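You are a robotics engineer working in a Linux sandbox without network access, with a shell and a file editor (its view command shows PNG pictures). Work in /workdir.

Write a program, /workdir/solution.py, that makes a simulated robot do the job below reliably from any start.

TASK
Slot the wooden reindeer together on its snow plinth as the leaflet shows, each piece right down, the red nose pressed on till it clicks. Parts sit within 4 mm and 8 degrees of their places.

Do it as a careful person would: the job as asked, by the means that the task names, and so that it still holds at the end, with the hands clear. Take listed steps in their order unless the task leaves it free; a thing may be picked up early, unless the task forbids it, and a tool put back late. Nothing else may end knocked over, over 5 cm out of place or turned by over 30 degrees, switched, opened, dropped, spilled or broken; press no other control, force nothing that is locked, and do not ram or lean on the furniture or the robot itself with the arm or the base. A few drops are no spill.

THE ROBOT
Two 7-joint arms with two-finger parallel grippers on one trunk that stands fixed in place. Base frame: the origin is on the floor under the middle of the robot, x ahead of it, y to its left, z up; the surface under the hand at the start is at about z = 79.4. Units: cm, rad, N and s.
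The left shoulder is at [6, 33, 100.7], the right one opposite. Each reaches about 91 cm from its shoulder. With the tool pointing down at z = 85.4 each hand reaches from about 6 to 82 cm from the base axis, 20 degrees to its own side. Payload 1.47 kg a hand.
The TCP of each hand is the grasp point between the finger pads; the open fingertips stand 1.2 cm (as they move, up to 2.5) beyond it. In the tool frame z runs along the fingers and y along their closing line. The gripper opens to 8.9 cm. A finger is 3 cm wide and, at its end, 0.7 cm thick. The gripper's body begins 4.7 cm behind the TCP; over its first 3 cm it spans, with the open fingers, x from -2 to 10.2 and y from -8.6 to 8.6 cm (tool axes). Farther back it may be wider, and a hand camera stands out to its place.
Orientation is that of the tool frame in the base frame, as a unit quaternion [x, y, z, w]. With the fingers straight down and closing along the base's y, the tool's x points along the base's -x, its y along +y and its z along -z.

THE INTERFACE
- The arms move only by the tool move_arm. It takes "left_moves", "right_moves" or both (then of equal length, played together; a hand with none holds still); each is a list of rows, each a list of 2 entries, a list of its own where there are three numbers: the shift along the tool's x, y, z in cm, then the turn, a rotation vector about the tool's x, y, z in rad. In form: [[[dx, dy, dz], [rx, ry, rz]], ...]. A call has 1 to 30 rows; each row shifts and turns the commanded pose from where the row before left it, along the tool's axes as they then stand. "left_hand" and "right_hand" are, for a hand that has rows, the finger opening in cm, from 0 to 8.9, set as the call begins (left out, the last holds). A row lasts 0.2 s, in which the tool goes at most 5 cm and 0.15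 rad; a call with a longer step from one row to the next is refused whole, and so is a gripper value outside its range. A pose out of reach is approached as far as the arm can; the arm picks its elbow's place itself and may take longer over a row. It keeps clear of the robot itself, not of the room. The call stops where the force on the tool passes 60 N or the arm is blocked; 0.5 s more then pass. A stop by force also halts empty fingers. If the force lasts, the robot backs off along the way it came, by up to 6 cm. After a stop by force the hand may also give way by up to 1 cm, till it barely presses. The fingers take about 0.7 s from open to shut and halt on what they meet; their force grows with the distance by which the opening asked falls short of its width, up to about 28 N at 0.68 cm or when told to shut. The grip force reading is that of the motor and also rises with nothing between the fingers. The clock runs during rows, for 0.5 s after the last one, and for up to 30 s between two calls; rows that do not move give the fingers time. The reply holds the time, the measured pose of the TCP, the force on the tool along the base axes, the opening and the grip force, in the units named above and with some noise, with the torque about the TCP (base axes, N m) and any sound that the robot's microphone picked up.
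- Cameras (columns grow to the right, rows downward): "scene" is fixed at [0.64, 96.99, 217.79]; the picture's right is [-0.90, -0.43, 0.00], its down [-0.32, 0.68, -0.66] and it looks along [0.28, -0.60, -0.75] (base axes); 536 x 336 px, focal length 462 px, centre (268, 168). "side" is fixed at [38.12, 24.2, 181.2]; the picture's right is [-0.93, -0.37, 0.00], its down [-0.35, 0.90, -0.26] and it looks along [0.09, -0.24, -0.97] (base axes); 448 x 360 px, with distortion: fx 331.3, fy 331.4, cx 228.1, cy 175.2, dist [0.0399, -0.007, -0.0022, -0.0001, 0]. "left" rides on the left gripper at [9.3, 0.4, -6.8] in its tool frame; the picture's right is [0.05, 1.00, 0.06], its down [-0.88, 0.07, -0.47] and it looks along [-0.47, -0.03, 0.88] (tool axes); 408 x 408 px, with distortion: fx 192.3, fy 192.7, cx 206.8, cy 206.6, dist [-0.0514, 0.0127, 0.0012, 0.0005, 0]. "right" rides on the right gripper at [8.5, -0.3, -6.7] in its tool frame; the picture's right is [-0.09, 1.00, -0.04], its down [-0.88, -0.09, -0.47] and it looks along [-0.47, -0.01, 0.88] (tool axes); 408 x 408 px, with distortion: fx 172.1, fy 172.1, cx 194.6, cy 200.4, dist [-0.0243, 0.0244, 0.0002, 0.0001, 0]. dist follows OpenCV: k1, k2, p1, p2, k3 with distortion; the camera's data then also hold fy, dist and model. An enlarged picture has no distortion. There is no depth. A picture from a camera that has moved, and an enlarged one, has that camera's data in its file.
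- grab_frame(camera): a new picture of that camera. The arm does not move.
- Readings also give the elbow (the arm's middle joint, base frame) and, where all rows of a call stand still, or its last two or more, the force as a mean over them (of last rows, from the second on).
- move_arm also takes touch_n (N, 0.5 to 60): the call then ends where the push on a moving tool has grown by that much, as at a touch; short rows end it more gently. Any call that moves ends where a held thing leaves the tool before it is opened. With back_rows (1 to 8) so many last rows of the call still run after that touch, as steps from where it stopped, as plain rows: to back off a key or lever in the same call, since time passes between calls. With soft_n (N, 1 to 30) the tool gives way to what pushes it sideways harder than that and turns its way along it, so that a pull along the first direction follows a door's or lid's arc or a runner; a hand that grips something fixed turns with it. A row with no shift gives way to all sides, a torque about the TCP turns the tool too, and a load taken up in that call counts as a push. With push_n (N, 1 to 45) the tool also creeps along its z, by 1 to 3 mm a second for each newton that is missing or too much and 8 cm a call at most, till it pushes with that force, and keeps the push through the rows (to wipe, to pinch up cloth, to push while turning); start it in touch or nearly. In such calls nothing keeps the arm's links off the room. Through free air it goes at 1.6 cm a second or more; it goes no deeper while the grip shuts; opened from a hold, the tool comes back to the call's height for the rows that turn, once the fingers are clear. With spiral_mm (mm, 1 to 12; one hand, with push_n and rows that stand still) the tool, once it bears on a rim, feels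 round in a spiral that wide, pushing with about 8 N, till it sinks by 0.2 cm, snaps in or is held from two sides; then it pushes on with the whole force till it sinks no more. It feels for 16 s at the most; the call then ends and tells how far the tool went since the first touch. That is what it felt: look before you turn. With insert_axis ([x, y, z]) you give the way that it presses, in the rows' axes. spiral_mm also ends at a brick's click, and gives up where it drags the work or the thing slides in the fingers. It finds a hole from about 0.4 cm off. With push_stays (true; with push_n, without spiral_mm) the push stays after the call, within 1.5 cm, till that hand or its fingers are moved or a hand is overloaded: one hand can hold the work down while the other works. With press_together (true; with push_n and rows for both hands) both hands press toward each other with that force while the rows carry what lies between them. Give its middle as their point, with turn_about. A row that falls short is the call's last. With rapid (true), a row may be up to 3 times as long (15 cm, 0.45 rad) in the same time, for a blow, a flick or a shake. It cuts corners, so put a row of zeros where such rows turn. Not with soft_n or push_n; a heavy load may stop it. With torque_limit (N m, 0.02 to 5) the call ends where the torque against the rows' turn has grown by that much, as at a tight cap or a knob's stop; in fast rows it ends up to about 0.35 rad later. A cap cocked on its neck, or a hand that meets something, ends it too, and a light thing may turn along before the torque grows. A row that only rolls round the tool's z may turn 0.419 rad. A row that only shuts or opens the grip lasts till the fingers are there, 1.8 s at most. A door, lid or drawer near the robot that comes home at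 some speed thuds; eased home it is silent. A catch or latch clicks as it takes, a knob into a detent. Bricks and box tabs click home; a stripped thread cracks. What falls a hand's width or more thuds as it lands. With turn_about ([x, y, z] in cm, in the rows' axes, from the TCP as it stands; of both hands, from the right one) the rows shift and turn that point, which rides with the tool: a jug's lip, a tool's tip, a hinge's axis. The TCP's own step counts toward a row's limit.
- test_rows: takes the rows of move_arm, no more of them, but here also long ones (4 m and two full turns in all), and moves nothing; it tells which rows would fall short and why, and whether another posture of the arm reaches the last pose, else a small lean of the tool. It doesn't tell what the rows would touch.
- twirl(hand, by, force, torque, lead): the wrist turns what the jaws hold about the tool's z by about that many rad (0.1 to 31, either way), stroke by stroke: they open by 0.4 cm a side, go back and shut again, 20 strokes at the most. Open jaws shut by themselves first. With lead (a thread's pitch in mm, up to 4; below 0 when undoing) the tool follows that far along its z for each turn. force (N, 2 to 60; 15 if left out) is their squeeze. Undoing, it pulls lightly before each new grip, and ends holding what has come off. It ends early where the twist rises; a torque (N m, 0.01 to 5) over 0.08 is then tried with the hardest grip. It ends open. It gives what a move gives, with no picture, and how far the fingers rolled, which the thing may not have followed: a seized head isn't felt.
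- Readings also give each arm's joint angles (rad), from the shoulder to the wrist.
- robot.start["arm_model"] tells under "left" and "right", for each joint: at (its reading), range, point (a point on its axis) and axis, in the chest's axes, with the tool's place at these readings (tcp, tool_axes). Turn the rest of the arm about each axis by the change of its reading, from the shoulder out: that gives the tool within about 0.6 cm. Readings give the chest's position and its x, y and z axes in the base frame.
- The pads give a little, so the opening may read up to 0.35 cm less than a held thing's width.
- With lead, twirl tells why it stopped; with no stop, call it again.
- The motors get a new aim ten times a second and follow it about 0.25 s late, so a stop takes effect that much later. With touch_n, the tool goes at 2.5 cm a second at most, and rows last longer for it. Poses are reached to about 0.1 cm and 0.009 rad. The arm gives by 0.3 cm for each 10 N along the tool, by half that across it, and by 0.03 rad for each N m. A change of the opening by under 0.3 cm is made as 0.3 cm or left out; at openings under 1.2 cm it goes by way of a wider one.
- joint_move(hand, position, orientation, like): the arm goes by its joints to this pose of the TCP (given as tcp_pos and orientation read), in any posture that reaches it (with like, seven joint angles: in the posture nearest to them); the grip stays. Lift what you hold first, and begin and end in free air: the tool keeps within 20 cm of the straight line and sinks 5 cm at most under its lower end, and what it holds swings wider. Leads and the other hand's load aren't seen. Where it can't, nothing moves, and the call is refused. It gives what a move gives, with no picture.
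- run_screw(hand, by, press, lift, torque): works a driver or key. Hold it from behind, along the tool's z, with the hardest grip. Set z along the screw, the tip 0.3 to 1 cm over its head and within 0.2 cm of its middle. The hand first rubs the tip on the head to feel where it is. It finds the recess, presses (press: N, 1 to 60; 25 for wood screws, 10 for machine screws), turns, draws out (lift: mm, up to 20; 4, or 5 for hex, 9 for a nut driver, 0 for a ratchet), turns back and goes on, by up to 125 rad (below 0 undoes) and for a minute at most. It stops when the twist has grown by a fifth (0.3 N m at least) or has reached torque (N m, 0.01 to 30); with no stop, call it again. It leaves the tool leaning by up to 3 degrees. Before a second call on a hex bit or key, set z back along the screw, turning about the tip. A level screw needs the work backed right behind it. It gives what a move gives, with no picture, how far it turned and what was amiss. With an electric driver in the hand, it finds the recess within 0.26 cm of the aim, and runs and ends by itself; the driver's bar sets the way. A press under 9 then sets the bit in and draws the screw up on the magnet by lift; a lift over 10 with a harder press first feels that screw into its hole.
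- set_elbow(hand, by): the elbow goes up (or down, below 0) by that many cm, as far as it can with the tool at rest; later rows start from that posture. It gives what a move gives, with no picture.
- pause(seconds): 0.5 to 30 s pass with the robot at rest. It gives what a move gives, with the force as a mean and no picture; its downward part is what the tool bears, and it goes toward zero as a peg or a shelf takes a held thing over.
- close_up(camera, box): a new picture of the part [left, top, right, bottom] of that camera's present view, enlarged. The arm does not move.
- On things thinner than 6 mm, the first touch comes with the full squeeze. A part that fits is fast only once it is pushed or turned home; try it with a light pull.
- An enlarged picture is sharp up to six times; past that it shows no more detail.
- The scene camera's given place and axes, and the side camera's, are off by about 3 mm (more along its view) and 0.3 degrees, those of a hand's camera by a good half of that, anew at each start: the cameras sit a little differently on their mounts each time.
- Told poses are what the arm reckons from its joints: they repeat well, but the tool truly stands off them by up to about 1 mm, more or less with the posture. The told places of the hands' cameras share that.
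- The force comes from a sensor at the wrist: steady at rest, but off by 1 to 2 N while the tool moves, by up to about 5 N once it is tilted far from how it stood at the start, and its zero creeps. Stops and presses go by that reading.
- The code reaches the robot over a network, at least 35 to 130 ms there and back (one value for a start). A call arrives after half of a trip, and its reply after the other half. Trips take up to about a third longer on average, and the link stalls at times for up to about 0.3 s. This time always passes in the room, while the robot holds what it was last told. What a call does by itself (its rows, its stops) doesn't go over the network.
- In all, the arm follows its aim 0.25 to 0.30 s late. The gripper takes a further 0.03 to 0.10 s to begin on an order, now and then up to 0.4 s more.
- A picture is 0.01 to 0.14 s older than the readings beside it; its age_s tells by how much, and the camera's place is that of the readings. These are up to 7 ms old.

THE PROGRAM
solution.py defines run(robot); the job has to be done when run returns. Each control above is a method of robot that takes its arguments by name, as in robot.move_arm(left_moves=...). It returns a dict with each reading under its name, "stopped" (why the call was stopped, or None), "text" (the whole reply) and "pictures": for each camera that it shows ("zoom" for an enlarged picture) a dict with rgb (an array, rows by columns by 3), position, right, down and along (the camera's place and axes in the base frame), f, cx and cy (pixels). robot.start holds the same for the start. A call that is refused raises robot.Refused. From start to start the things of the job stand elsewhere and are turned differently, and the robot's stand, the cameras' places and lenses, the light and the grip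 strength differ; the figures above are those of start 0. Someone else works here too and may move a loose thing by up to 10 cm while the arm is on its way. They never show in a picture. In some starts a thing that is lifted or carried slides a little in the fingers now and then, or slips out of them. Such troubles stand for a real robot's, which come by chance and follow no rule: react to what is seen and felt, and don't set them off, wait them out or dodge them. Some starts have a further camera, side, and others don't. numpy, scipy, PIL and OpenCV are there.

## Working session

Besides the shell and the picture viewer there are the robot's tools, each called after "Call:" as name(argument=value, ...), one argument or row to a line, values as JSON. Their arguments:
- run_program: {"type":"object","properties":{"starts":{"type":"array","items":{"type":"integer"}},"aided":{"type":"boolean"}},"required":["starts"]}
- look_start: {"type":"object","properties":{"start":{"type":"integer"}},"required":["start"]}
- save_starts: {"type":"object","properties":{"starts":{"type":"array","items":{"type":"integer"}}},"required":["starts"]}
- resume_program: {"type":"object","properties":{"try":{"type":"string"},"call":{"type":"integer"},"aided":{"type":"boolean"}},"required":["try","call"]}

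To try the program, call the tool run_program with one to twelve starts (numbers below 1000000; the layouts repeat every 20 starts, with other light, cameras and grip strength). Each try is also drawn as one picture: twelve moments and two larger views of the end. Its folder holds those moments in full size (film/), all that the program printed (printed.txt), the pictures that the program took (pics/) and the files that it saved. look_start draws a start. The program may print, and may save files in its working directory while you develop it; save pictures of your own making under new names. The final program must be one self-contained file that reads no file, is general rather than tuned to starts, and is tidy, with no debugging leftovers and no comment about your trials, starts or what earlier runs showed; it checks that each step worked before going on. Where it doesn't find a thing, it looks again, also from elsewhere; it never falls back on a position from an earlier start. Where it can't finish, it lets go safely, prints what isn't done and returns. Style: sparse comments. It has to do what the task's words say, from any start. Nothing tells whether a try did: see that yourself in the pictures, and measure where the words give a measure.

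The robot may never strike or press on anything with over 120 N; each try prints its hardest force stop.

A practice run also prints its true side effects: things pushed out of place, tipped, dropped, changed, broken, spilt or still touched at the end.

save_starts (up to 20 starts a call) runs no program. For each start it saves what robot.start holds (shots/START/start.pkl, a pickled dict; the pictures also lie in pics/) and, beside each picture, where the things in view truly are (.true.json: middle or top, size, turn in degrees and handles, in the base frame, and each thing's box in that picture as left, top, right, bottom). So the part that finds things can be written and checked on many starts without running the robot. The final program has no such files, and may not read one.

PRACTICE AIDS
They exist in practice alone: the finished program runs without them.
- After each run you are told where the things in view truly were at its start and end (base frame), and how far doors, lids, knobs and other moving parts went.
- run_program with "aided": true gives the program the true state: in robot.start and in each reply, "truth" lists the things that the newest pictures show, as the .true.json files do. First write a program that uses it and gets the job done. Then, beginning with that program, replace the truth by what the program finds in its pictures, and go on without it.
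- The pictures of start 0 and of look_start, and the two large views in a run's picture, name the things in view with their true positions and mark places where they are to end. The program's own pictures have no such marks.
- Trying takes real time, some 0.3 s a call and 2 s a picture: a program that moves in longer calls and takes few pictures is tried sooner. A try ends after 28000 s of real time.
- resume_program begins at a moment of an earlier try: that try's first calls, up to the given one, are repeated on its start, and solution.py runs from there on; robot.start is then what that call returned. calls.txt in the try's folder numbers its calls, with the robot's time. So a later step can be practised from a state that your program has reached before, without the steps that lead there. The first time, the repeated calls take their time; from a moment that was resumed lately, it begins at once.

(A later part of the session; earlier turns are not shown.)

```bash
cd /workdir && cat src/a_head.py src/h_search.py
```

```text
"""Slots the wooden reindeer together on its plinth, in the leaflet's order."""
import heapq
import re
from collections import namedtuple
from contextlib import suppress
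from copy import copy
from itertools import compress, islice, product

import cv2
import numpy as np
from scipy.ndimage import gaussian_filter1d
from scipy.spatial.distance import cdist
from scipy.spatial.transform import Rotation

UP = np.array([0.0, 0.0, 1.0])
OPEN = 8.9
STILL = [[0.0, 0.0, 0.0], [0.0, 0.0, 0.0]]
CANT = 0.035  # how far the fingers may tilt a part that stands in its holder
SAG = 5.0  # how far a hand may sink in a move by the joints
STAND_OFF, TAKE_OVER = 14.0, 2.6  # distance and opening of a hand that is about to take a part from the other
NUDGES = [(0, 0), (0, 0), (0.06, 0), (-0.06, 0), (0, 0.018), (0, -0.018), (0.12, 0), (-0.12, 0)]  # aside, twist
STANDING, LYING, LEANING = range(3)  # how far a search goes
TRIES = 8


class Trouble(Exception):
    """A step could not be done."""


class Lost(Trouble):
    """A part is not where it was thought to be."""


class Gone(Trouble):
    """A part is nowhere to be found."""


# ---------------------------------------------------------------- poses

def unit(v):
    v = np.asarray(v, float)
    return v / np.maximum(np.linalg.norm(v, axis=-1, keepdims=True), 1e-12)


def rot(vector):
    return cv2.Rodrigues(np.asarray(vector, float))[0]


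def rotvec(R):
    return Rotation.from_matrix(R[:3, :3]).as_rotvec()


def pose(p=(0, 0, 0), R=None):
    T = np.eye(4)
    T[:3, 3] = p
    if R is not None:
        T[:3, :3] = R
    return T


def inverse(T):
    return np.linalg.inv(T)


def apply(T, points):
    return np.asarray(points, float) @ T[:3, :3].T + T[:3, 3]


def shifted(T, by):
    return pose(T[:3, 3] + by, T[:3, :3])


def raised(T, height):
    return shifted(T, UP * max(0.0, height - T[2, 3]))


def between(A, B, share):
    return pose(A[:3, 3] + share * (B[:3, 3] - A[:3, 3]), A[:3, :3] @ rot(share * rotvec(inverse(A) @ B)))


def apart(A, B):
    return np.linalg.norm(A[:3, 3] - B[:3, 3]), np.linalg.norm(rotvec(inverse(A) @ B))


def pointing(z, x_hint):
    z = unit(z)
    x = unit(x_hint - z * (x_hint @ z))
    return np.column_stack([x, np.cross(z, x), z])


def heading(angle):
    return np.array([np.cos(angle), np.sin(angle), 0.0])


def spiral(count):
    """Directions spread evenly all round."""
    z, angle = np.linspace(-1, 1, count + 2)[1:-1], np.arange(count) * 2.39996
    return np.c_[np.sqrt(1 - z * z) * np.cos(angle), np.sqrt(1 - z * z) * np.sin(angle), z]


# ---------------------------------------------------------------- searching for parts

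PAIRS = np.triu_indices(3)


def silhouette(picture, thing, mask):
    points = thing.outline()
    if ((points - picture.T[:3, 3]) @ picture.T[:3, 2]).min() > 1:
        for polygon in thing.plate.shadows(np.round(picture.project(points)).astype(np.int32)):
            cv2.fillPoly(mask, [polygon], 1)


class Evidence:
    """What the pixels of a picture look like against the board, and how its edges run in the board's axes."""

    def __init__(self, picture, board):
        self.picture = picture
        u, v = np.meshgrid(np.arange(*BOARD[:2], 0.5), np.arange(*BOARD[2:], 0.5))
        pixels = picture.project(board.at(np.c_[u.ravel(), v.ravel(), 0 * u.ravel()]))
        pixels = pixels[picture.inside(pixels)]
        soft = cv2.GaussianBlur(picture.smooth, (0, 0), 0.6)
        colours = tint(soft)
        ground = sample(colours, pixels) if len(pixels) > 50 else colours.reshape(-1, 3)
        light, red, yellow = np.moveaxis(colours - np.median(ground, axis=0), 2, 0)
        self.red = ramp(red - 0.5 * np.abs(yellow), 0.35, 0.6)
        self.dark = ramp(light, -0.3, -0.7) * (1 - self.red)
        self.dark *= 1 - cv2.morphologyEx(self.dark, cv2.MORPH_OPEN, np.ones((int(picture.f / 20),) * 2, np.uint8))
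        self.light = ramp(light, 0.15, 0.4)
        self.wood = ramp(red + yellow, 0.15, 0.35) * (1 - self.red)

        gx, gy = (cv2.Sobel(np.log(soft + 25), -1, i, 1 - i) / 8 for i in (1, 0))
        power = (gx * gx + gy * gy).mean(2) + 0.035 ** 2
        c, s = ((v.mean(2) / power)[..., None] for v in (gx * gx - gy * gy, 2 * gx * gy))
        axes = board.T[:3, :3].T @ picture.T[:3, :3]
        grid = np.stack(np.meshgrid(*(np.arange(n) for n in picture.size)), -1)
        a, b = (axes[:, i] - (grid[..., i, None] - picture.centre[i]) / picture.f * axes[:, 2] for i in (0, 1))
        (a1, a2), (b1, b2) = ([w[..., k] for k in PAIRS] for w in (a, b))
        self.runs = c * (b1 * b2 - a1 * a2) - s * (a1 * b2 + b1 * a2)

        far = picture.T[:3, 3] + 60 * picture.rays(grid[4::8, 4::8])
        # the room's floor, which shows in front of the table, looks much like the parts
        v = apply(inverse(board.T), picture.on_level(grid[4::8, 4::8], board.T[2, 3]))[..., 1] / board.stretch[0]
        brown = cv2.morphologyEx(self.wood, cv2.MORPH_OPEN, np.ones((int(picture.f / 6),) * 2, np.uint8))
        hidden = 1.0 * ((v < BOARD[2] - 8) | (v < BOARD[2] - 2) & (brown[4::8, 4::8] > 0.3))
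        for T, opening in picture.hands:
            hidden += hand_hides(T, opening, picture.T[:3, 3], far.reshape(-1, 3)).reshape(hidden.shape)
        self.hidden = cv2.resize(hidden, tuple(picture.size)) > 0.01

    def free(self, known):
        """The pixels that neither a hand nor a known thing accounts for."""
        mask = self.hidden.astype(np.uint8)
        for thing in known:
            silhouette(self.picture, thing, mask)
        return 1 - cv2.dilate(mask, np.ones((3, 3), np.uint8))

    def layers(self, kind, known):
        """Votes for a cut edge, a face and the six terms of an edge's run, then each pixel's weight."""
        face = {'saddle': self.red, 'tail': 0.5 - 0.5 * self.red, 'antlers': 0.5 + 0.3 * self.wood,
                'plinth': self.light}.get(kind, self.wood)
        votes = np.dstack([self.dark, np.maximum(face, 0.5 * self.dark) - 0.5, self.runs, np.ones_like(face)])
        votes = cv2.GaussianBlur((votes * self.free(known)[..., None]).astype(np.float32), (0, 0), 1.0)
        return [np.ascontiguousarray(v) for v in np.split(votes, 3, axis=2)]


class Scan:
    """Votes of several pictures, level by level over a zone of the board, for where one part is."""

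    CELL, GRADES = 0.25, 50

    def __init__(self, part, evidence, known, board, zone):
        self.part, self.board, self.levels = part, board, {}
        self.layers = [(e.picture, e.layers(part.kind, known)) for e in evidence]
        self.low = np.array(zone[::2]) * board.stretch[0]
        self.size = np.ceil((np.array(zone[1::2]) * board.stretch[0] - self.low) / self.CELL).astype(int)
        self.pad = int(0.6 * np.linalg.norm(part.plate.high - part.plate.low) / self.CELL) + 2

    def votes(self, level):
        if level not in self.levels:
            total, corner = 0, [*(self.low - self.pad * self.CELL), level * self.CELL]
            for picture, layers in self.layers:
                K = np.array([[picture.f, 0, picture.centre[0]], [0, picture.f, picture.centre[1]], [0, 0, 1]])
                M = inverse(picture.T) @ self.board.T
                H = K @ np.column_stack([M[:3, 0] * self.CELL, M[:3, 1] * self.CELL, apply(M, corner)])
                total += np.dstack([cv2.warpPerspective(layer, H, tuple(self.size + 2 * self.pad),
                                                        flags=cv2.INTER_LINEAR | cv2.WARP_INVERSE_MAP)
                                    for layer in layers])
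            votes = np.moveaxis(total[..., :8] / (total[..., 8:] + 0.7), 2, 0)
            self.levels[level] = np.clip(np.round(votes * self.GRADES), -127, 127).astype(np.int8, order='C')
        return self.levels[level]

    def probes(self, A, spins):
        """Points of the part, each with the weights that it gives to the eight votes at each spin."""
        plate, upright = self.part.plate, abs(A[2, 2]) < 0.5
        top = 0.0 if upright else plate.half * np.sign(A[2, 2])
        cut, inner, rim, tangents = (v[::max(1, len(v) // n)] for v, n in (
            (plate.points[plate.normals @ A[2, :2] > 0.45], 30), (plate.inner, 30), (plate.points, 70),
            (plate.tangents, 70)))
        for layer, (points, side) in enumerate(((cut, 0.0), (inner, top))):
            yield from (((*point, side), np.eye(8)[[layer]] / len(points)) for point in points)
        for i, (point, tangent) in enumerate(zip(rim, unit(tangents @ A[:3, :2].T))):
            runs = spins @ tangent
            terms = runs[:, PAIRS[0]] * runs[:, PAIRS[1]] * (2 - np.eye(3))[PAIRS]
            yield (*point, plate.half * (-1) ** i if upright else top), np.pad(2 / len(rim) * terms, ((0, 0), (2, 0)))

    def poses(self, R, height, count):
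        """The likeliest poses, with their scores, of the part tilted by R with its lowest point at this height."""
        plate, rest = self.part.plate, pose(R=R)
        middle = apply(rest @ self.part.shaping, (plate.low + plate.high) / 2)
        rest[:3, 3] = [-middle[0], -middle[1], height - apply(rest @ self.part.shaping, plate.corners)[:, 2].min()]
        A, body = rest @ self.part.shaping, self.part.kind == 'body'
        repeats = 2 if R[2, 2] > 0.99 and not body else 1
        turns = np.radians(np.arange(0, 360 / repeats, 3 if body else 5))
        spins = np.array([rot(UP * turn) for turn in turns])
        scores = np.zeros((len(turns), self.size[1], self.size[0]), np.float32)
        for point, weights in self.probes(A, spins[1::3]):
            place = apply(A, point) / self.CELL
            votes = np.tensordot((weights / self.GRADES).astype(np.float32), self.votes(round(place[2])), 1)
            for k, (i, j, _) in enumerate(np.round(spins @ place).astype(int) + self.pad):
                scores[k] += votes[k // 3 % len(votes), j:j + self.size[1], i:i + self.size[0]]
        found = []
        for _ in range(count):
            k, j, i = np.unravel_index(scores.argmax(), scores.shape)
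            place = [*(self.low + self.CELL * np.array([i, j])), 0]
            found.append((scores[k, j, i], self.board.T @ pose(place, spins[k]) @ rest))
            scores[np.cos((turns - turns[k]) * repeats) > 0.8, max(j - 5, 0):j + 6, max(i - 5, 0):i + 6] = -9
        return found

    def standing(self):
        return self.poses(np.eye(3), 0.0, 5)

    def lying(self):
        heights = np.array([-BOARD_THICK, 0, HOLDER_HIGH / 2, HOLDER_HIGH, PLINTH_HIGH]) * self.board.stretch[1]
        found = [v for R in self.faces() for height in heights for v in self.poses(R, height, 4)]
        return best_of(found, 10) + [v for height in heights[[0, -1]] for v in self.poses(np.eye(3), height, 2)]

    def leaning(self):
        return best_of([v for R in self.faces() for tilt in (0.25, 0.5, 0.8, 1.1, 1.35, 1.57)
                        for way in np.arange(8) * np.pi / 4 for height in (0.0, 1.5)
                        for v in self.poses(rot(tilt * heading(way)) @ R, height, 1)], 24)

    def faces(self):
        return [rot([sign * np.pi / 2, 0, 0]) for sign in (1, -1)[:1 + (self.part.kind == 'body')]]


def best_of(scored, count):
    return sorted(scored, key=lambda v: -v[0])[:count]


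def red_balls(evidence, known, radius):
    """Places where red blobs of the nose's size meet in two pictures."""
    rays, places = [], []
    for e in evidence:
        stats, middles = cv2.connectedComponentsWithStats(((e.red > 0.5) * e.free(known)).astype(np.uint8))[2:]
        for area, middle in zip(stats[1:, 4], middles[1:]):
            ray = e.picture.rays(middle)
            if area > 20:
                rays.append((e.picture.T[:3, 3], unit(ray), np.sqrt(area / np.pi / (ray @ ray) ** 1.5) / e.picture.f))
    for i, a in enumerate(rays):
        for b in rays[:i]:
            if np.linalg.norm(a[0] - b[0]) < 4:
                continue
            lengths = np.linalg.lstsq(np.c_[a[1], -b[1]], b[0] - a[0], rcond=None)[0]
            ends = [v[0] + v[1] * length for v, length in zip((a, b), lengths)]
            sizes = lengths * [a[2], b[2]] / radius
            if np.linalg.norm(ends[0] - ends[1]) < 0.7 and sizes.min() > 0.55 and sizes.max() < 1.35 \
                    and all(np.linalg.norm(ends[0] - place) > 0.5 for place in places):
                places.append(np.mean(ends, 0))
    return places


def spot_hole(nose, pictures):
    """The way that the nose's hole opens, or None if no picture shows its rim, the one sharp ring on the bead."""
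    ways, angles = spiral(6000), np.arange(20) * np.pi / 10
    ways = ways[ways[:, 2] > 0.1]
    a = unit(np.cross(ways, [0.3, 1.0, 0.1]))
    ring = a[:, None] * np.cos(angles)[:, None] + np.cross(ways, a)[:, None] * np.sin(angles)[:, None]
    scores, weights = np.zeros(len(ways)), np.full(len(ways), 0.3)
    for picture in pictures:
        light = np.log(picture.smooth[..., 0] + 10)
        rings = [sample(light, picture.project(nose.middle + (NOSE_FLAT * ways[:, None] + r * ring) * nose.stretch[0]))
                 for r in (0.28, 0.34, 0.4, 0.46, 0.52)]
        sharp = np.percentile(np.subtract(rings[2:], rings[:-2]).max(0), 25, axis=1)
        weight = ramp(ways @ unit(picture.T[:3, 3] - nose.middle), 0.3, 0.6)
        scores += weight * sharp
        weights += weight
    scores /= weights
    note('hole', 100 * scores.max(), 100 * np.median(scores), ways[scores.argmax()], np.degrees(np.arccos(-ways[scores.argmax(), 2])), off(nose), shot('hole', pictures, [nose]))  #D
    return unit(np.maximum(scores - 0.85 * scores.max(), 0) @ ways) if scores.max() > 0.06 else None
```

```bash
cd /workdir && cat src/o_hand.py
```

```text
# ---------------------------------------------------------------- choosing grasps

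# goal: which way round the part is to sit, or None where it is only taken up.
Plan = namedtuple('Plan', 'arm grasp goal')


def cheapest(candidates):
    """Yields (cost, item) in rising order. Each item gives its cost term by term, so poor ones take little time."""
    heap = [(0.0, i, item, terms) for i, (item, terms) in enumerate(candidates)]
    while heap:
        cost, i, item, terms = heapq.heappop(heap)
        term = next(terms, None)
        if term is None:
            yield cost, item
        elif term < np.inf:
            heapq.heappush(heap, (cost + term, i, item, terms))


def first(ranked):
    return next((item for _, item in ranked), None)


class Planner:
    """Rates the grasps of one part by room and reach, where it is and where it is to go."""

    def __init__(self, bench, part, seats):
        self.bench, self.part, self.seats = bench, part, seats
        self.others, self.own, self.known = bench.obstacles([part]), part.cloud(), {}
        self.grasps = grasps_of(part)

    def once(self, key, function, *arguments):
            self.known[key] = function(*arguments)

    def effort(self, arm, T, lift, grain):
        key = (arm, grain, *np.round(T[:3, 3] / grain), *np.round(T[:3, :3].ravel() * 12 / grain))
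        return self.once(key, self.bench.effort, arm, T, lift)

    def pick_cost(self, T, grasp):
        if self.bench.above_floor(T, grasp.width) < -0.05 or hand_clearance(T, grasp.wide, self.own) < 0.12:
            return np.inf
        free = room(T, grasp.wide, way_in(T), self.others)
        if free < 0.15 or hand_clearance(T, grasp.width, self.others) < 0.1:
            return np.inf
        return 1.5 * max(0, 0.6 - free)

    def put_cost(self, T, grasp):
        free = min(room(T, grasp.loose, way, self.others) for way in (UP, -T[:3, 2]))
        return 1.5 * max(0, 0.45 - free) if free > 0.12 and self.bench.above_floor(T, grasp.width) > 0.1 else np.inf

    def terms(self, arm, grasp, goal, picks):
        yield grasp.cost + arm.failures
        stations = []
        if picks:
            T = self.part.T @ grasp.hand
            stations.append((T, 2.5, self.pick_cost))
            yield 0.03 * max(0, 10 - arm.out * T[1, 3])
        if goal is not None:
            T = self.seats(grasp)[goal] @ grasp.hand
            stations.append((T, 8.0, self.put_cost))
            yield 0.5 * (1 + T[2, 2]) + 0.15 * apart(stations[0][0], T)[1] if T[2, 2] < 0.1 else np.inf
        rough = sum(self.effort(arm, T, lift, 4.0) for T, lift, _ in stations)
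        yield rough
        for T, _, cost in stations:
            yield self.once(T.tobytes(), cost, T, grasp)
        yield sum(self.effort(arm, T, lift, 0.01) for T, lift, _ in stations) - rough

    def plans(self, grasps, arms, picks=True, puts=True):
        goals = range(1 + (self.part.kind != 'body')) if puts else [None]
        return cheapest((Plan(*choice), self.terms(*choice, picks)) for choice in product(arms, grasps, goals))

    def direct(self):
        return first(self.plans([grasp for grasp in self.grasps if grasp.by != 'edges'], self.bench.arms))

    def meeting(self, giver, taker):
        """A pose of the part in which both hands hold it with ease, leaning toward each other."""
        bench, skyline = self.bench, self.once('skyline', self.bench.skyline)
        a, b = giver.grasp.hand, taker.grasp.hand
        wedge = pose((a[:3, 3] + b[:3, 3]) / 2, pointing(a[:3, 2] + b[:3, 2], a[:3, 2]))
        turns = sorted(product((0.0, 0.3, -0.3), (-0.3, 0.1, -0.7), (0.0, 0.5, -0.5)), key=np.linalg.norm)
        for turn in turns[:14]:
            R = rot(turn) @ pointing(-UP, heading(-giver.arm.out * np.pi / 2))
            T = pose(bench.board.at(CLEARING), R) @ inverse(wedge)
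            hands = [(giver.arm, T @ a), (taker.arm, T @ b)]
            cloud = apply(T @ inverse(self.part.T), self.own)
            lift = max((skyline[bench.cells(cloud)] + 2 - cloud[:, 2]).max(),
                       *(bench.cruise(arm, H, H, skyline) - H[2, 3] for arm, H in hands))
            hands.append((taker.arm, T @ b @ pose(-UP * STAND_OFF)))
            if all(bench.effort(arm, shifted(H, UP * lift), 3.0) < 0.7 for arm, H in hands):
                return shifted(T, UP * lift)
        return None

    def passing(self):
        """Plans for a hand that takes the part up and for the one that takes it over, and where the two meet."""
        best, tried = (np.inf, None), 0
        if not self.grasps:
            return None
        pads = np.array([apply(g.hand, [(x, y * g.loose, fingertip(g.width)) for x in (-PAD, 0, PAD)
                                        for y in (-0.5, 0.5)]) for g in self.grasps])
        aheads = np.array([g.hand[:3, 2] for g in self.grasps])
        for cost, taker in self.plans(face_grasps(self.part), self.bench.arms, picks=False):
            if cost + self.grasps[0].cost > best[0] - 0.6 or tried > 40:
                break
            T = taker.grasp.hand
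            x, _, z = np.moveaxis(apply(inverse(T), pads), 2, 0)
            clear = ((np.abs(x) > PAD + 0.4) | (z > 2.9)).all(1) & (np.abs(aheads @ T[:3, 2] + 0.3) < 0.6)
            givers = self.plans(compress(self.grasps, clear), [taker.arm.other], puts=False)
            for more, giver in islice(givers, 30):
                if cost + more > best[0] - 0.1:
                    break
                points = apply(giver.grasp.hand, hand_points(giver.grasp.loose, 5))
                if room(T, TAKE_OVER, -T[:3, 2], points) > 0.3:
                    meeting, tried = self.meeting(giver, taker), tried + 1
                    if meeting is not None:
                        best = (cost + more, (giver, taker, meeting))
                    break
        note('passing', best[0], tried)  #D
        return best[1]


# ---------------------------------------------------------------- handling parts

class Handler(Scout):
    def hold(self, arm, part, grasp):
        self.held[arm] = (part, grasp._replace(hand=inverse(part.T) @ arm.T))

    def close_on(self, arm, grasp, hand, way):
        """Grips, if the fingers got to where they were sent. On a miss they open and draw back."""
        if (arm.T[:3, 3] - hand[:3, 3]) @ way < 0.35:
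            arm.grip(0.0)
        note('grip', arm.width, grasp.width, arm.force, arm.T[:3, 3] - hand[:3, 3])  #D
        if abs(arm.width - grasp.width) < (0.3 if grasp.by == 'faces' else 0.55):
            return True
        arm.grip(grasp.wide)
        arm.move(shifted(arm.T, way * 7), step=1.5)
        return False

    def way_out(self, arm):
        """The shift that draws a load out from under what overhangs it, or None where it is to go straight up."""
        part, grasp = self.held[arm]
        own, others = part.cloud(), self.obstacles([part])
        others = others[others[:, 2] > own[:, 2].min() + 0.3]
        tall = others[others[:, 2] > self.level + HOLDER_HIGH + 0.3]

        def overhung(shift):
            return ((cdist((own + shift)[:, :2], tall[:, :2]) < 0.5) & (own[:, 2:] < tall[:, 2])).any()

        def free(shift):
            hand = hand_clearance(shifted(arm.T, shift), grasp.width, others)
            return hand > 0.1 and cdist(own + shift, others).min() > 0.3

        ways = [heading(turn) for turn in np.arange(12) * np.pi / 6] if overhung(0.0) else []
        for far in np.arange(0.5, 8, 0.5):
            ways = [way for way in ways if free(way * far + 0.3 * UP)]
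            for way in ways:
                if not overhung(way * far):
                    return way * far + 0.3 * UP
        return None

    def lift(self, arm, unloaded):
        """Lifts a gripped part. If more than its own weight comes along, it is set back and let go."""
        part, aside = self.held[arm][0], self.way_out(arm)
        if aside is not None:
            note('way out', aside)  #D
            self.go(arm, shifted(arm.T, aside * UP), shifted(arm.T, aside), step=0.2, touch_n=6)
        start = arm.T
        for height in (0.6, 2.5):
            self.go(arm, shifted(start, UP * height), step=0.3 * height)
            note('lift', arm.force - unloaded)  #D
            if unloaded[2] - arm.force[2] > 5:
                self.go(arm, start, step=0.15)
                self.release(arm)
                arm.failures += 1
                raise self.lost(part, 'is caught')

    def pick(self, part, plan):
        """Takes the part, if it is still where it was seen."""
        arm, grasp = plan.arm, plan.grasp
        hand = part.T @ grasp.hand
        way = way_in(hand)
        note('pick', part.kind, arm.side, grasp.by, grasp.cost, 'tip', apply(grasp.hand, [0, 0, 2.5]), grasp.hand[:3, 1], grasp.hand[:3, 2], 'z', hand[:3, 2])  #D
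        over = np.clip(part.outline()[:, 2].max() - hand_lowest(hand, grasp.wide), 0, 5) + 2.5
        self.reach(arm, arm.chain.eased(shifted(hand, way * over), 0.15), grasp.wide)
        if not self.confirm(part, [arm.look(part.outline(), 1.0)]):
            raise self.lost(part, 'has been moved')
        self.settle(part)
        hand, unloaded = arm.chain.eased(part.T @ grasp.hand, CANT), arm.force
        if grasp.by == 'edges':
            # feel for what the part lies on; the fingertips reach farther as they close
            sink = (fingertip(grasp.width) - fingertip(grasp.wide)) * -hand[2, 2]
            arm.move(shifted(hand, way * 1.2), step=1.0)
            arm.move(shifted(hand, -way * (sink + 0.45)), step=0.2, touch_n=3)
            arm.move(shifted(arm.T, way * (sink + 0.06)))
        else:
            arm.move(shifted(hand, way * (over - 1.5)), hand, step=0.5, touch_n=4)
        if not self.close_on(arm, grasp, hand, way):
            arm.failures += 1
            raise self.lost(part, 'was missed by the fingers')
        if grasp.by != 'edges':
            part.T = arm.T @ inverse(grasp.hand)
        self.hold(arm, part, grasp)
        self.lift(arm, unloaded)

    def release(self, arm, back=5.0):
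        """Opens a little and draws the fingers back."""
        arm.grip(self.held.pop(arm)[1].loose)
        self.go(arm, shifted(arm.T, -back * arm.T[:3, 2]), step=1.2, rest=2)

    def fit_piece(self, part, pictures, frame, scope, knobs=()):
        """Fits a part, starting afresh within `scope` of its pose while the pictures disagree. True if they agree."""
        before, best, spread = part.T, (0.0, part.T), np.minimum(scope, 1.6) / 4
        for count, moved in enumerate(frame @ nudges(150, scope)):
            part.T = moved @ inverse(frame) @ before
            traces = fit(pictures, [part], self.things(), [pose_knob([part], spread, moved), *knobs],
                         (0.6, 0.4, 0.25, 0.12, 0.07))
            merit = agreement(traces, least=35)
            if merit > best[0] + 0.06:
                best = (merit, part.T)
                info = (count, [(t.count, round(float(agreement([t])), 2)) for t in traces])  #D
            if best[0] > 0.8 - 0.0005 * count:
                break
        part.T = best[1] if best[0] > 0.55 else before
        note('  piece', part.kind, shot('piece', pictures, [part]), best[0], six(before, part.T), *(info if best[0] else ()), off(part))  #D
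        return best[0] > 0.55

    def fit_load(self, arm, pictures, knobs=()):
        """Measures how a part sits in the fingers, in which it may have slid or swung."""
        self.follow()
        part, grasp = self.held[arm]
        scope = {'ball': [1.2, 0.8, 1.2, 0, 0, 0], 'faces': [2.6, 0.24, 2.6, 0, 0.7, 0],
                 'edges': [1.2, 0.5, 1.2, 0.3, 0.6, 0.3]}[grasp.by]
        seen = self.fit_piece(part, pictures, arm.T @ pose(UP * 1.8), scope, knobs)
        self.hold(arm, part, grasp)
        return seen

    def pass_over(self, part, giver, taker, meeting):
        """One hand takes the part up as it lies, and the other takes it from that hand by its faces."""
        self.pick(part, giver)
        self.reach(giver.arm, meeting @ self.held[giver.arm][1].hand)
        giver.arm.busy = True
        arm, grasp = taker.arm, taker.grasp
        note('take', arm.side, 'tip', apply(grasp.hand, [0, 0, 2.5]), grasp.hand[:3, 2], apply(inverse(self.board.T), part.middle), giver.arm.T[:3, 2])  #D
        ahead = apply(inverse(part.T @ grasp.hand), part.outline())
        over = fingertip(0) + 2.0 - ahead[np.abs(ahead[:, 0]) < 4, 2].min()
        self.reach(arm, part.T @ grasp.hand @ pose(-UP * STAND_OFF), TAKE_OVER)
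        for back in (over + 3, over):
            self.go(arm, part.T @ grasp.hand @ pose(-UP * back), step=2.0, rest=2)
            pictures = [hand.look(part.outline(), 1.0) for hand in (arm, giver.arm)]
            if not self.fit_load(giver.arm, pictures, [place_knob(pictures[1], 0.15)]):
                raise Trouble('the %s was not seen in the fingers' % part.kind)
        hand = part.T @ grasp.hand
        self.go(arm, hand @ pose(-UP * (over - 1)), hand, step=0.5, touch_n=4)
        if not self.close_on(arm, grasp._replace(wide=TAKE_OVER), hand, -hand[:3, 2]):
            raise Trouble('the %s could not be taken over' % part.kind)
        self.held[arm] = (part, grasp)
        giver.arm.busy, arm.busy = False, True
        self.release(giver.arm, 10.0)

    def resting_place(self, arm):
        """A pose of the hand that rests its load on a free spot, as nearly upright (or flat) as the hand allows."""
        part, grasp = self.held[arm]
        up = -grasp.hand[1, :3] * np.sign(grasp.hand[1, 2]) if grasp.by == 'edges' else grasp.hand[2, :3]
        own, others = apply(inverse(arm.T), part.cloud()), self.obstacles([part])
        standing = others[others[:, 2] > self.level + 0.1][::2]

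        def terms(T, cost):
            yield cost
            cloud = apply(T, own)
            free = np.ptp(self.floor(cloud)) == 0 and cdist(cloud[::4], standing).min() > 1.5
            yield 0.0 if free and self.above_floor(T, grasp.width) > -0.05 else np.inf
            yield 0.0 if room(T, grasp.loose, UP, standing) > 0.5 else np.inf
            yield self.effort(arm, T, 4.0)

        candidates, tilt = [], np.arccos(np.clip(-up[2], -1, 1))
        for lean in np.r_[tilt, np.arange(0, tilt, 0.15)]:
            axis = rot(lean * unit(np.cross(-UP, up))) @ -UP
            for yaw, aside in product(np.arange(12) * np.pi / 6, (0, -6, 6, 12)):
                R = rot(UP * yaw) @ pointing(axis, np.cross(axis, [0.1, 1, 0.1])).T
                cloud = own @ R.T
                T = pose(self.board.at(CLEARING + [aside, 0, 0]) - [*cloud[:, :2].mean(0), cloud[:, 2].min()], R)
                candidates.append((T, terms(T, 2 * (tilt - lean) + 0.02 * abs(aside) + 0.1 * apart(arm.T, T)[1])))
        return first(cheapest(candidates))

    def put_down(self, arm):
        part, low = self.held[arm][0], apply(arm.T, self.bulk(arm))[:, 2].min()
        places = [self.resting_place(arm), shifted(arm.T, self.board.at(CLEARING) - [*part.middle[:2], low])]
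        note('put down', part.kind, None if places[0] is None else ((places[0] @ inverse(self.held[arm][1].hand))[:3, 2], places[0][:3, 2]))  #D
        T = next((T for T in places if T is not None and self.travel(arm, shifted(T, 2 * UP))), None)
        if T is None:
            T = shifted(arm.T, UP * (self.level - part.outline()[:, 2].min()))
        self.go(arm, shifted(T, -UP), step=0.2, touch_n=2.5)
        self.release(arm)
        self.lose(part)

    def inspect_nose(self, nose, place):
        """Finds the nose near a place. Returns the way that its hole opens, or None where that is out of sight."""
        around = place + 2.5 * spiral(12)
        u, v, high = apply(inverse(self.board.T), place) / self.board.scale
        pictures = [self.look_from(self.nearer(place), around, [u + aside, v - back, high + more])
                    for aside, back, more in ((0, -2, 26), (11, 10, 21), (-11, 10, 21))]
        self.last_seen['nose'] = Thing('nose', nose.plate, self.stretch, pose(place - UP * NOSE_FLAT))
        if not self.locate(nose, [Evidence(picture, self.board) for picture in pictures], None, LYING):
            raise Lost('the nose is not where it was')
        return spot_hole(nose, pictures)

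    def roll(self, nose, hole):
        """Rolls the nose onto its hole under shut fingertips. Returns where to, or None for want of room."""
        radius, others = NOSE_RADIUS * self.stretch.mean(), self.obstacles([nose])
        others = others[others[:, 2] > self.level + 0.1]

        def stroke(way, angle, rock, facing):
            for share in np.linspace(0, 1, 5):
                R = rot(np.cross(UP, way) * rock * (share - 0.5)) @ pointing(-UP, way)
                contact = [radius * (angle - rock) * (0.5 - share), 0, fingertip(0) + radius]
                yield pose(nose.middle + way * radius * angle * share - R @ contact, R @ rot(UP * facing))

        def terms(arm, poses, end, cost):
            yield cost + 0.1 * apart(arm.T, poses[0])[1] + 0.3 * (arm is not self.nearer(end))
            track = np.linspace(nose.middle, end, 6)
            level = (self.floor(np.vstack([p + 2.5 * spiral(20) for p in track])) == self.level).all()
            run_out = end + 2 * unit(end - nose.middle)
            yield 0.0 if level and cdist([*track, run_out], others).min() > 1.8 else np.inf
            yield 0.0 if min(room(T, 0.0, UP, others) for T in poses) > 0.4 else np.inf
            yield sum(self.effort(arm, T, 4.0, 0.0) for T in poses[::4])

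        candidates = []
        for way in (heading(np.arctan2(hole[1], hole[0]) + turn) for turn in np.arange(12) * np.pi / 6):
            angle, miss = np.arctan2(hole @ way, -hole[2]) % (2 * np.pi) - 0.2, abs(hole @ np.cross(UP, way))
            if miss > 0.15 or angle > 3.1:
                continue
            # the hand rocks through what the fingertips are too narrow to roll; a flat that faces up is only tipped
            angle, rock = (angle, max(0.0, angle - 1.8)) if angle < 2.6 else (1.1, 1.1)
            for arm, facing in product(self.arms, (0.0, np.pi)):
                option = (arm, list(stroke(way, angle, rock, facing)), nose.middle + way * radius * angle)
                candidates.append((option, terms(*option, 3 * miss)))
        arm, poses, end = first(cheapest(candidates)) or (None,) * 3
        note('roll', arm and arm.side, end)  #D
        if arm:
            self.reach(arm, shifted(poses[0], 1.5 * UP), 0.0)
            if arm.move(shifted(poses[0], -0.7 * UP), step=0.15, touch_n=2.5)['stopped']:
                sunk = arm.T[:3, 3] - poses[0][:3, 3]
                arm.move(*(shifted(T, sunk) for T in poses), step=0.3, turn=0.05, push_n=5)
                note('rolled', sunk, arm.T[:3, 3] - poses[-1][:3, 3], arm.force, off(nose))  #D
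            arm.move(shifted(arm.T, 0.5 * UP), shifted(arm.T, 2 * UP), step=0.3)
        return end

    def stand_nose(self, nose, in_doubt):
        """Gets the nose to stand on its hole. If in doubt, it is first rolled about to make the hole show."""
        place, (u, v, _) = nose.middle, self.board.T[:3, :3].T
        inward = u if (self.board.at(CLEARING) - place) @ u > 0 else -u
        guesses = [0.8 * way + 0.6 * UP for way in (inward, inward, v) if in_doubt]
        for _ in range(10):
            hole = self.inspect_nose(nose, place)
            if hole is None and not guesses:
                return
            place = self.roll(nose, guesses[0] if hole is None else hole)
            if place is None:
                self.clear(nose)
                place = self.last_seen['nose'].middle
            else:
                guesses = guesses[1:] if hole is None else []
        raise Trouble('the nose would not stand on its hole')

    def clear(self, part):
        """Moves a part, as it lies, to a free spot."""
        planner = Planner(self, part, None)
        plan = first(planner.plans(planner.grasps, self.arms, puts=False))
        if plan is None:
            raise self.lost(part, 'could not be grasped')
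        self.pick(part, plan)
        self.put_down(plan.arm)
```

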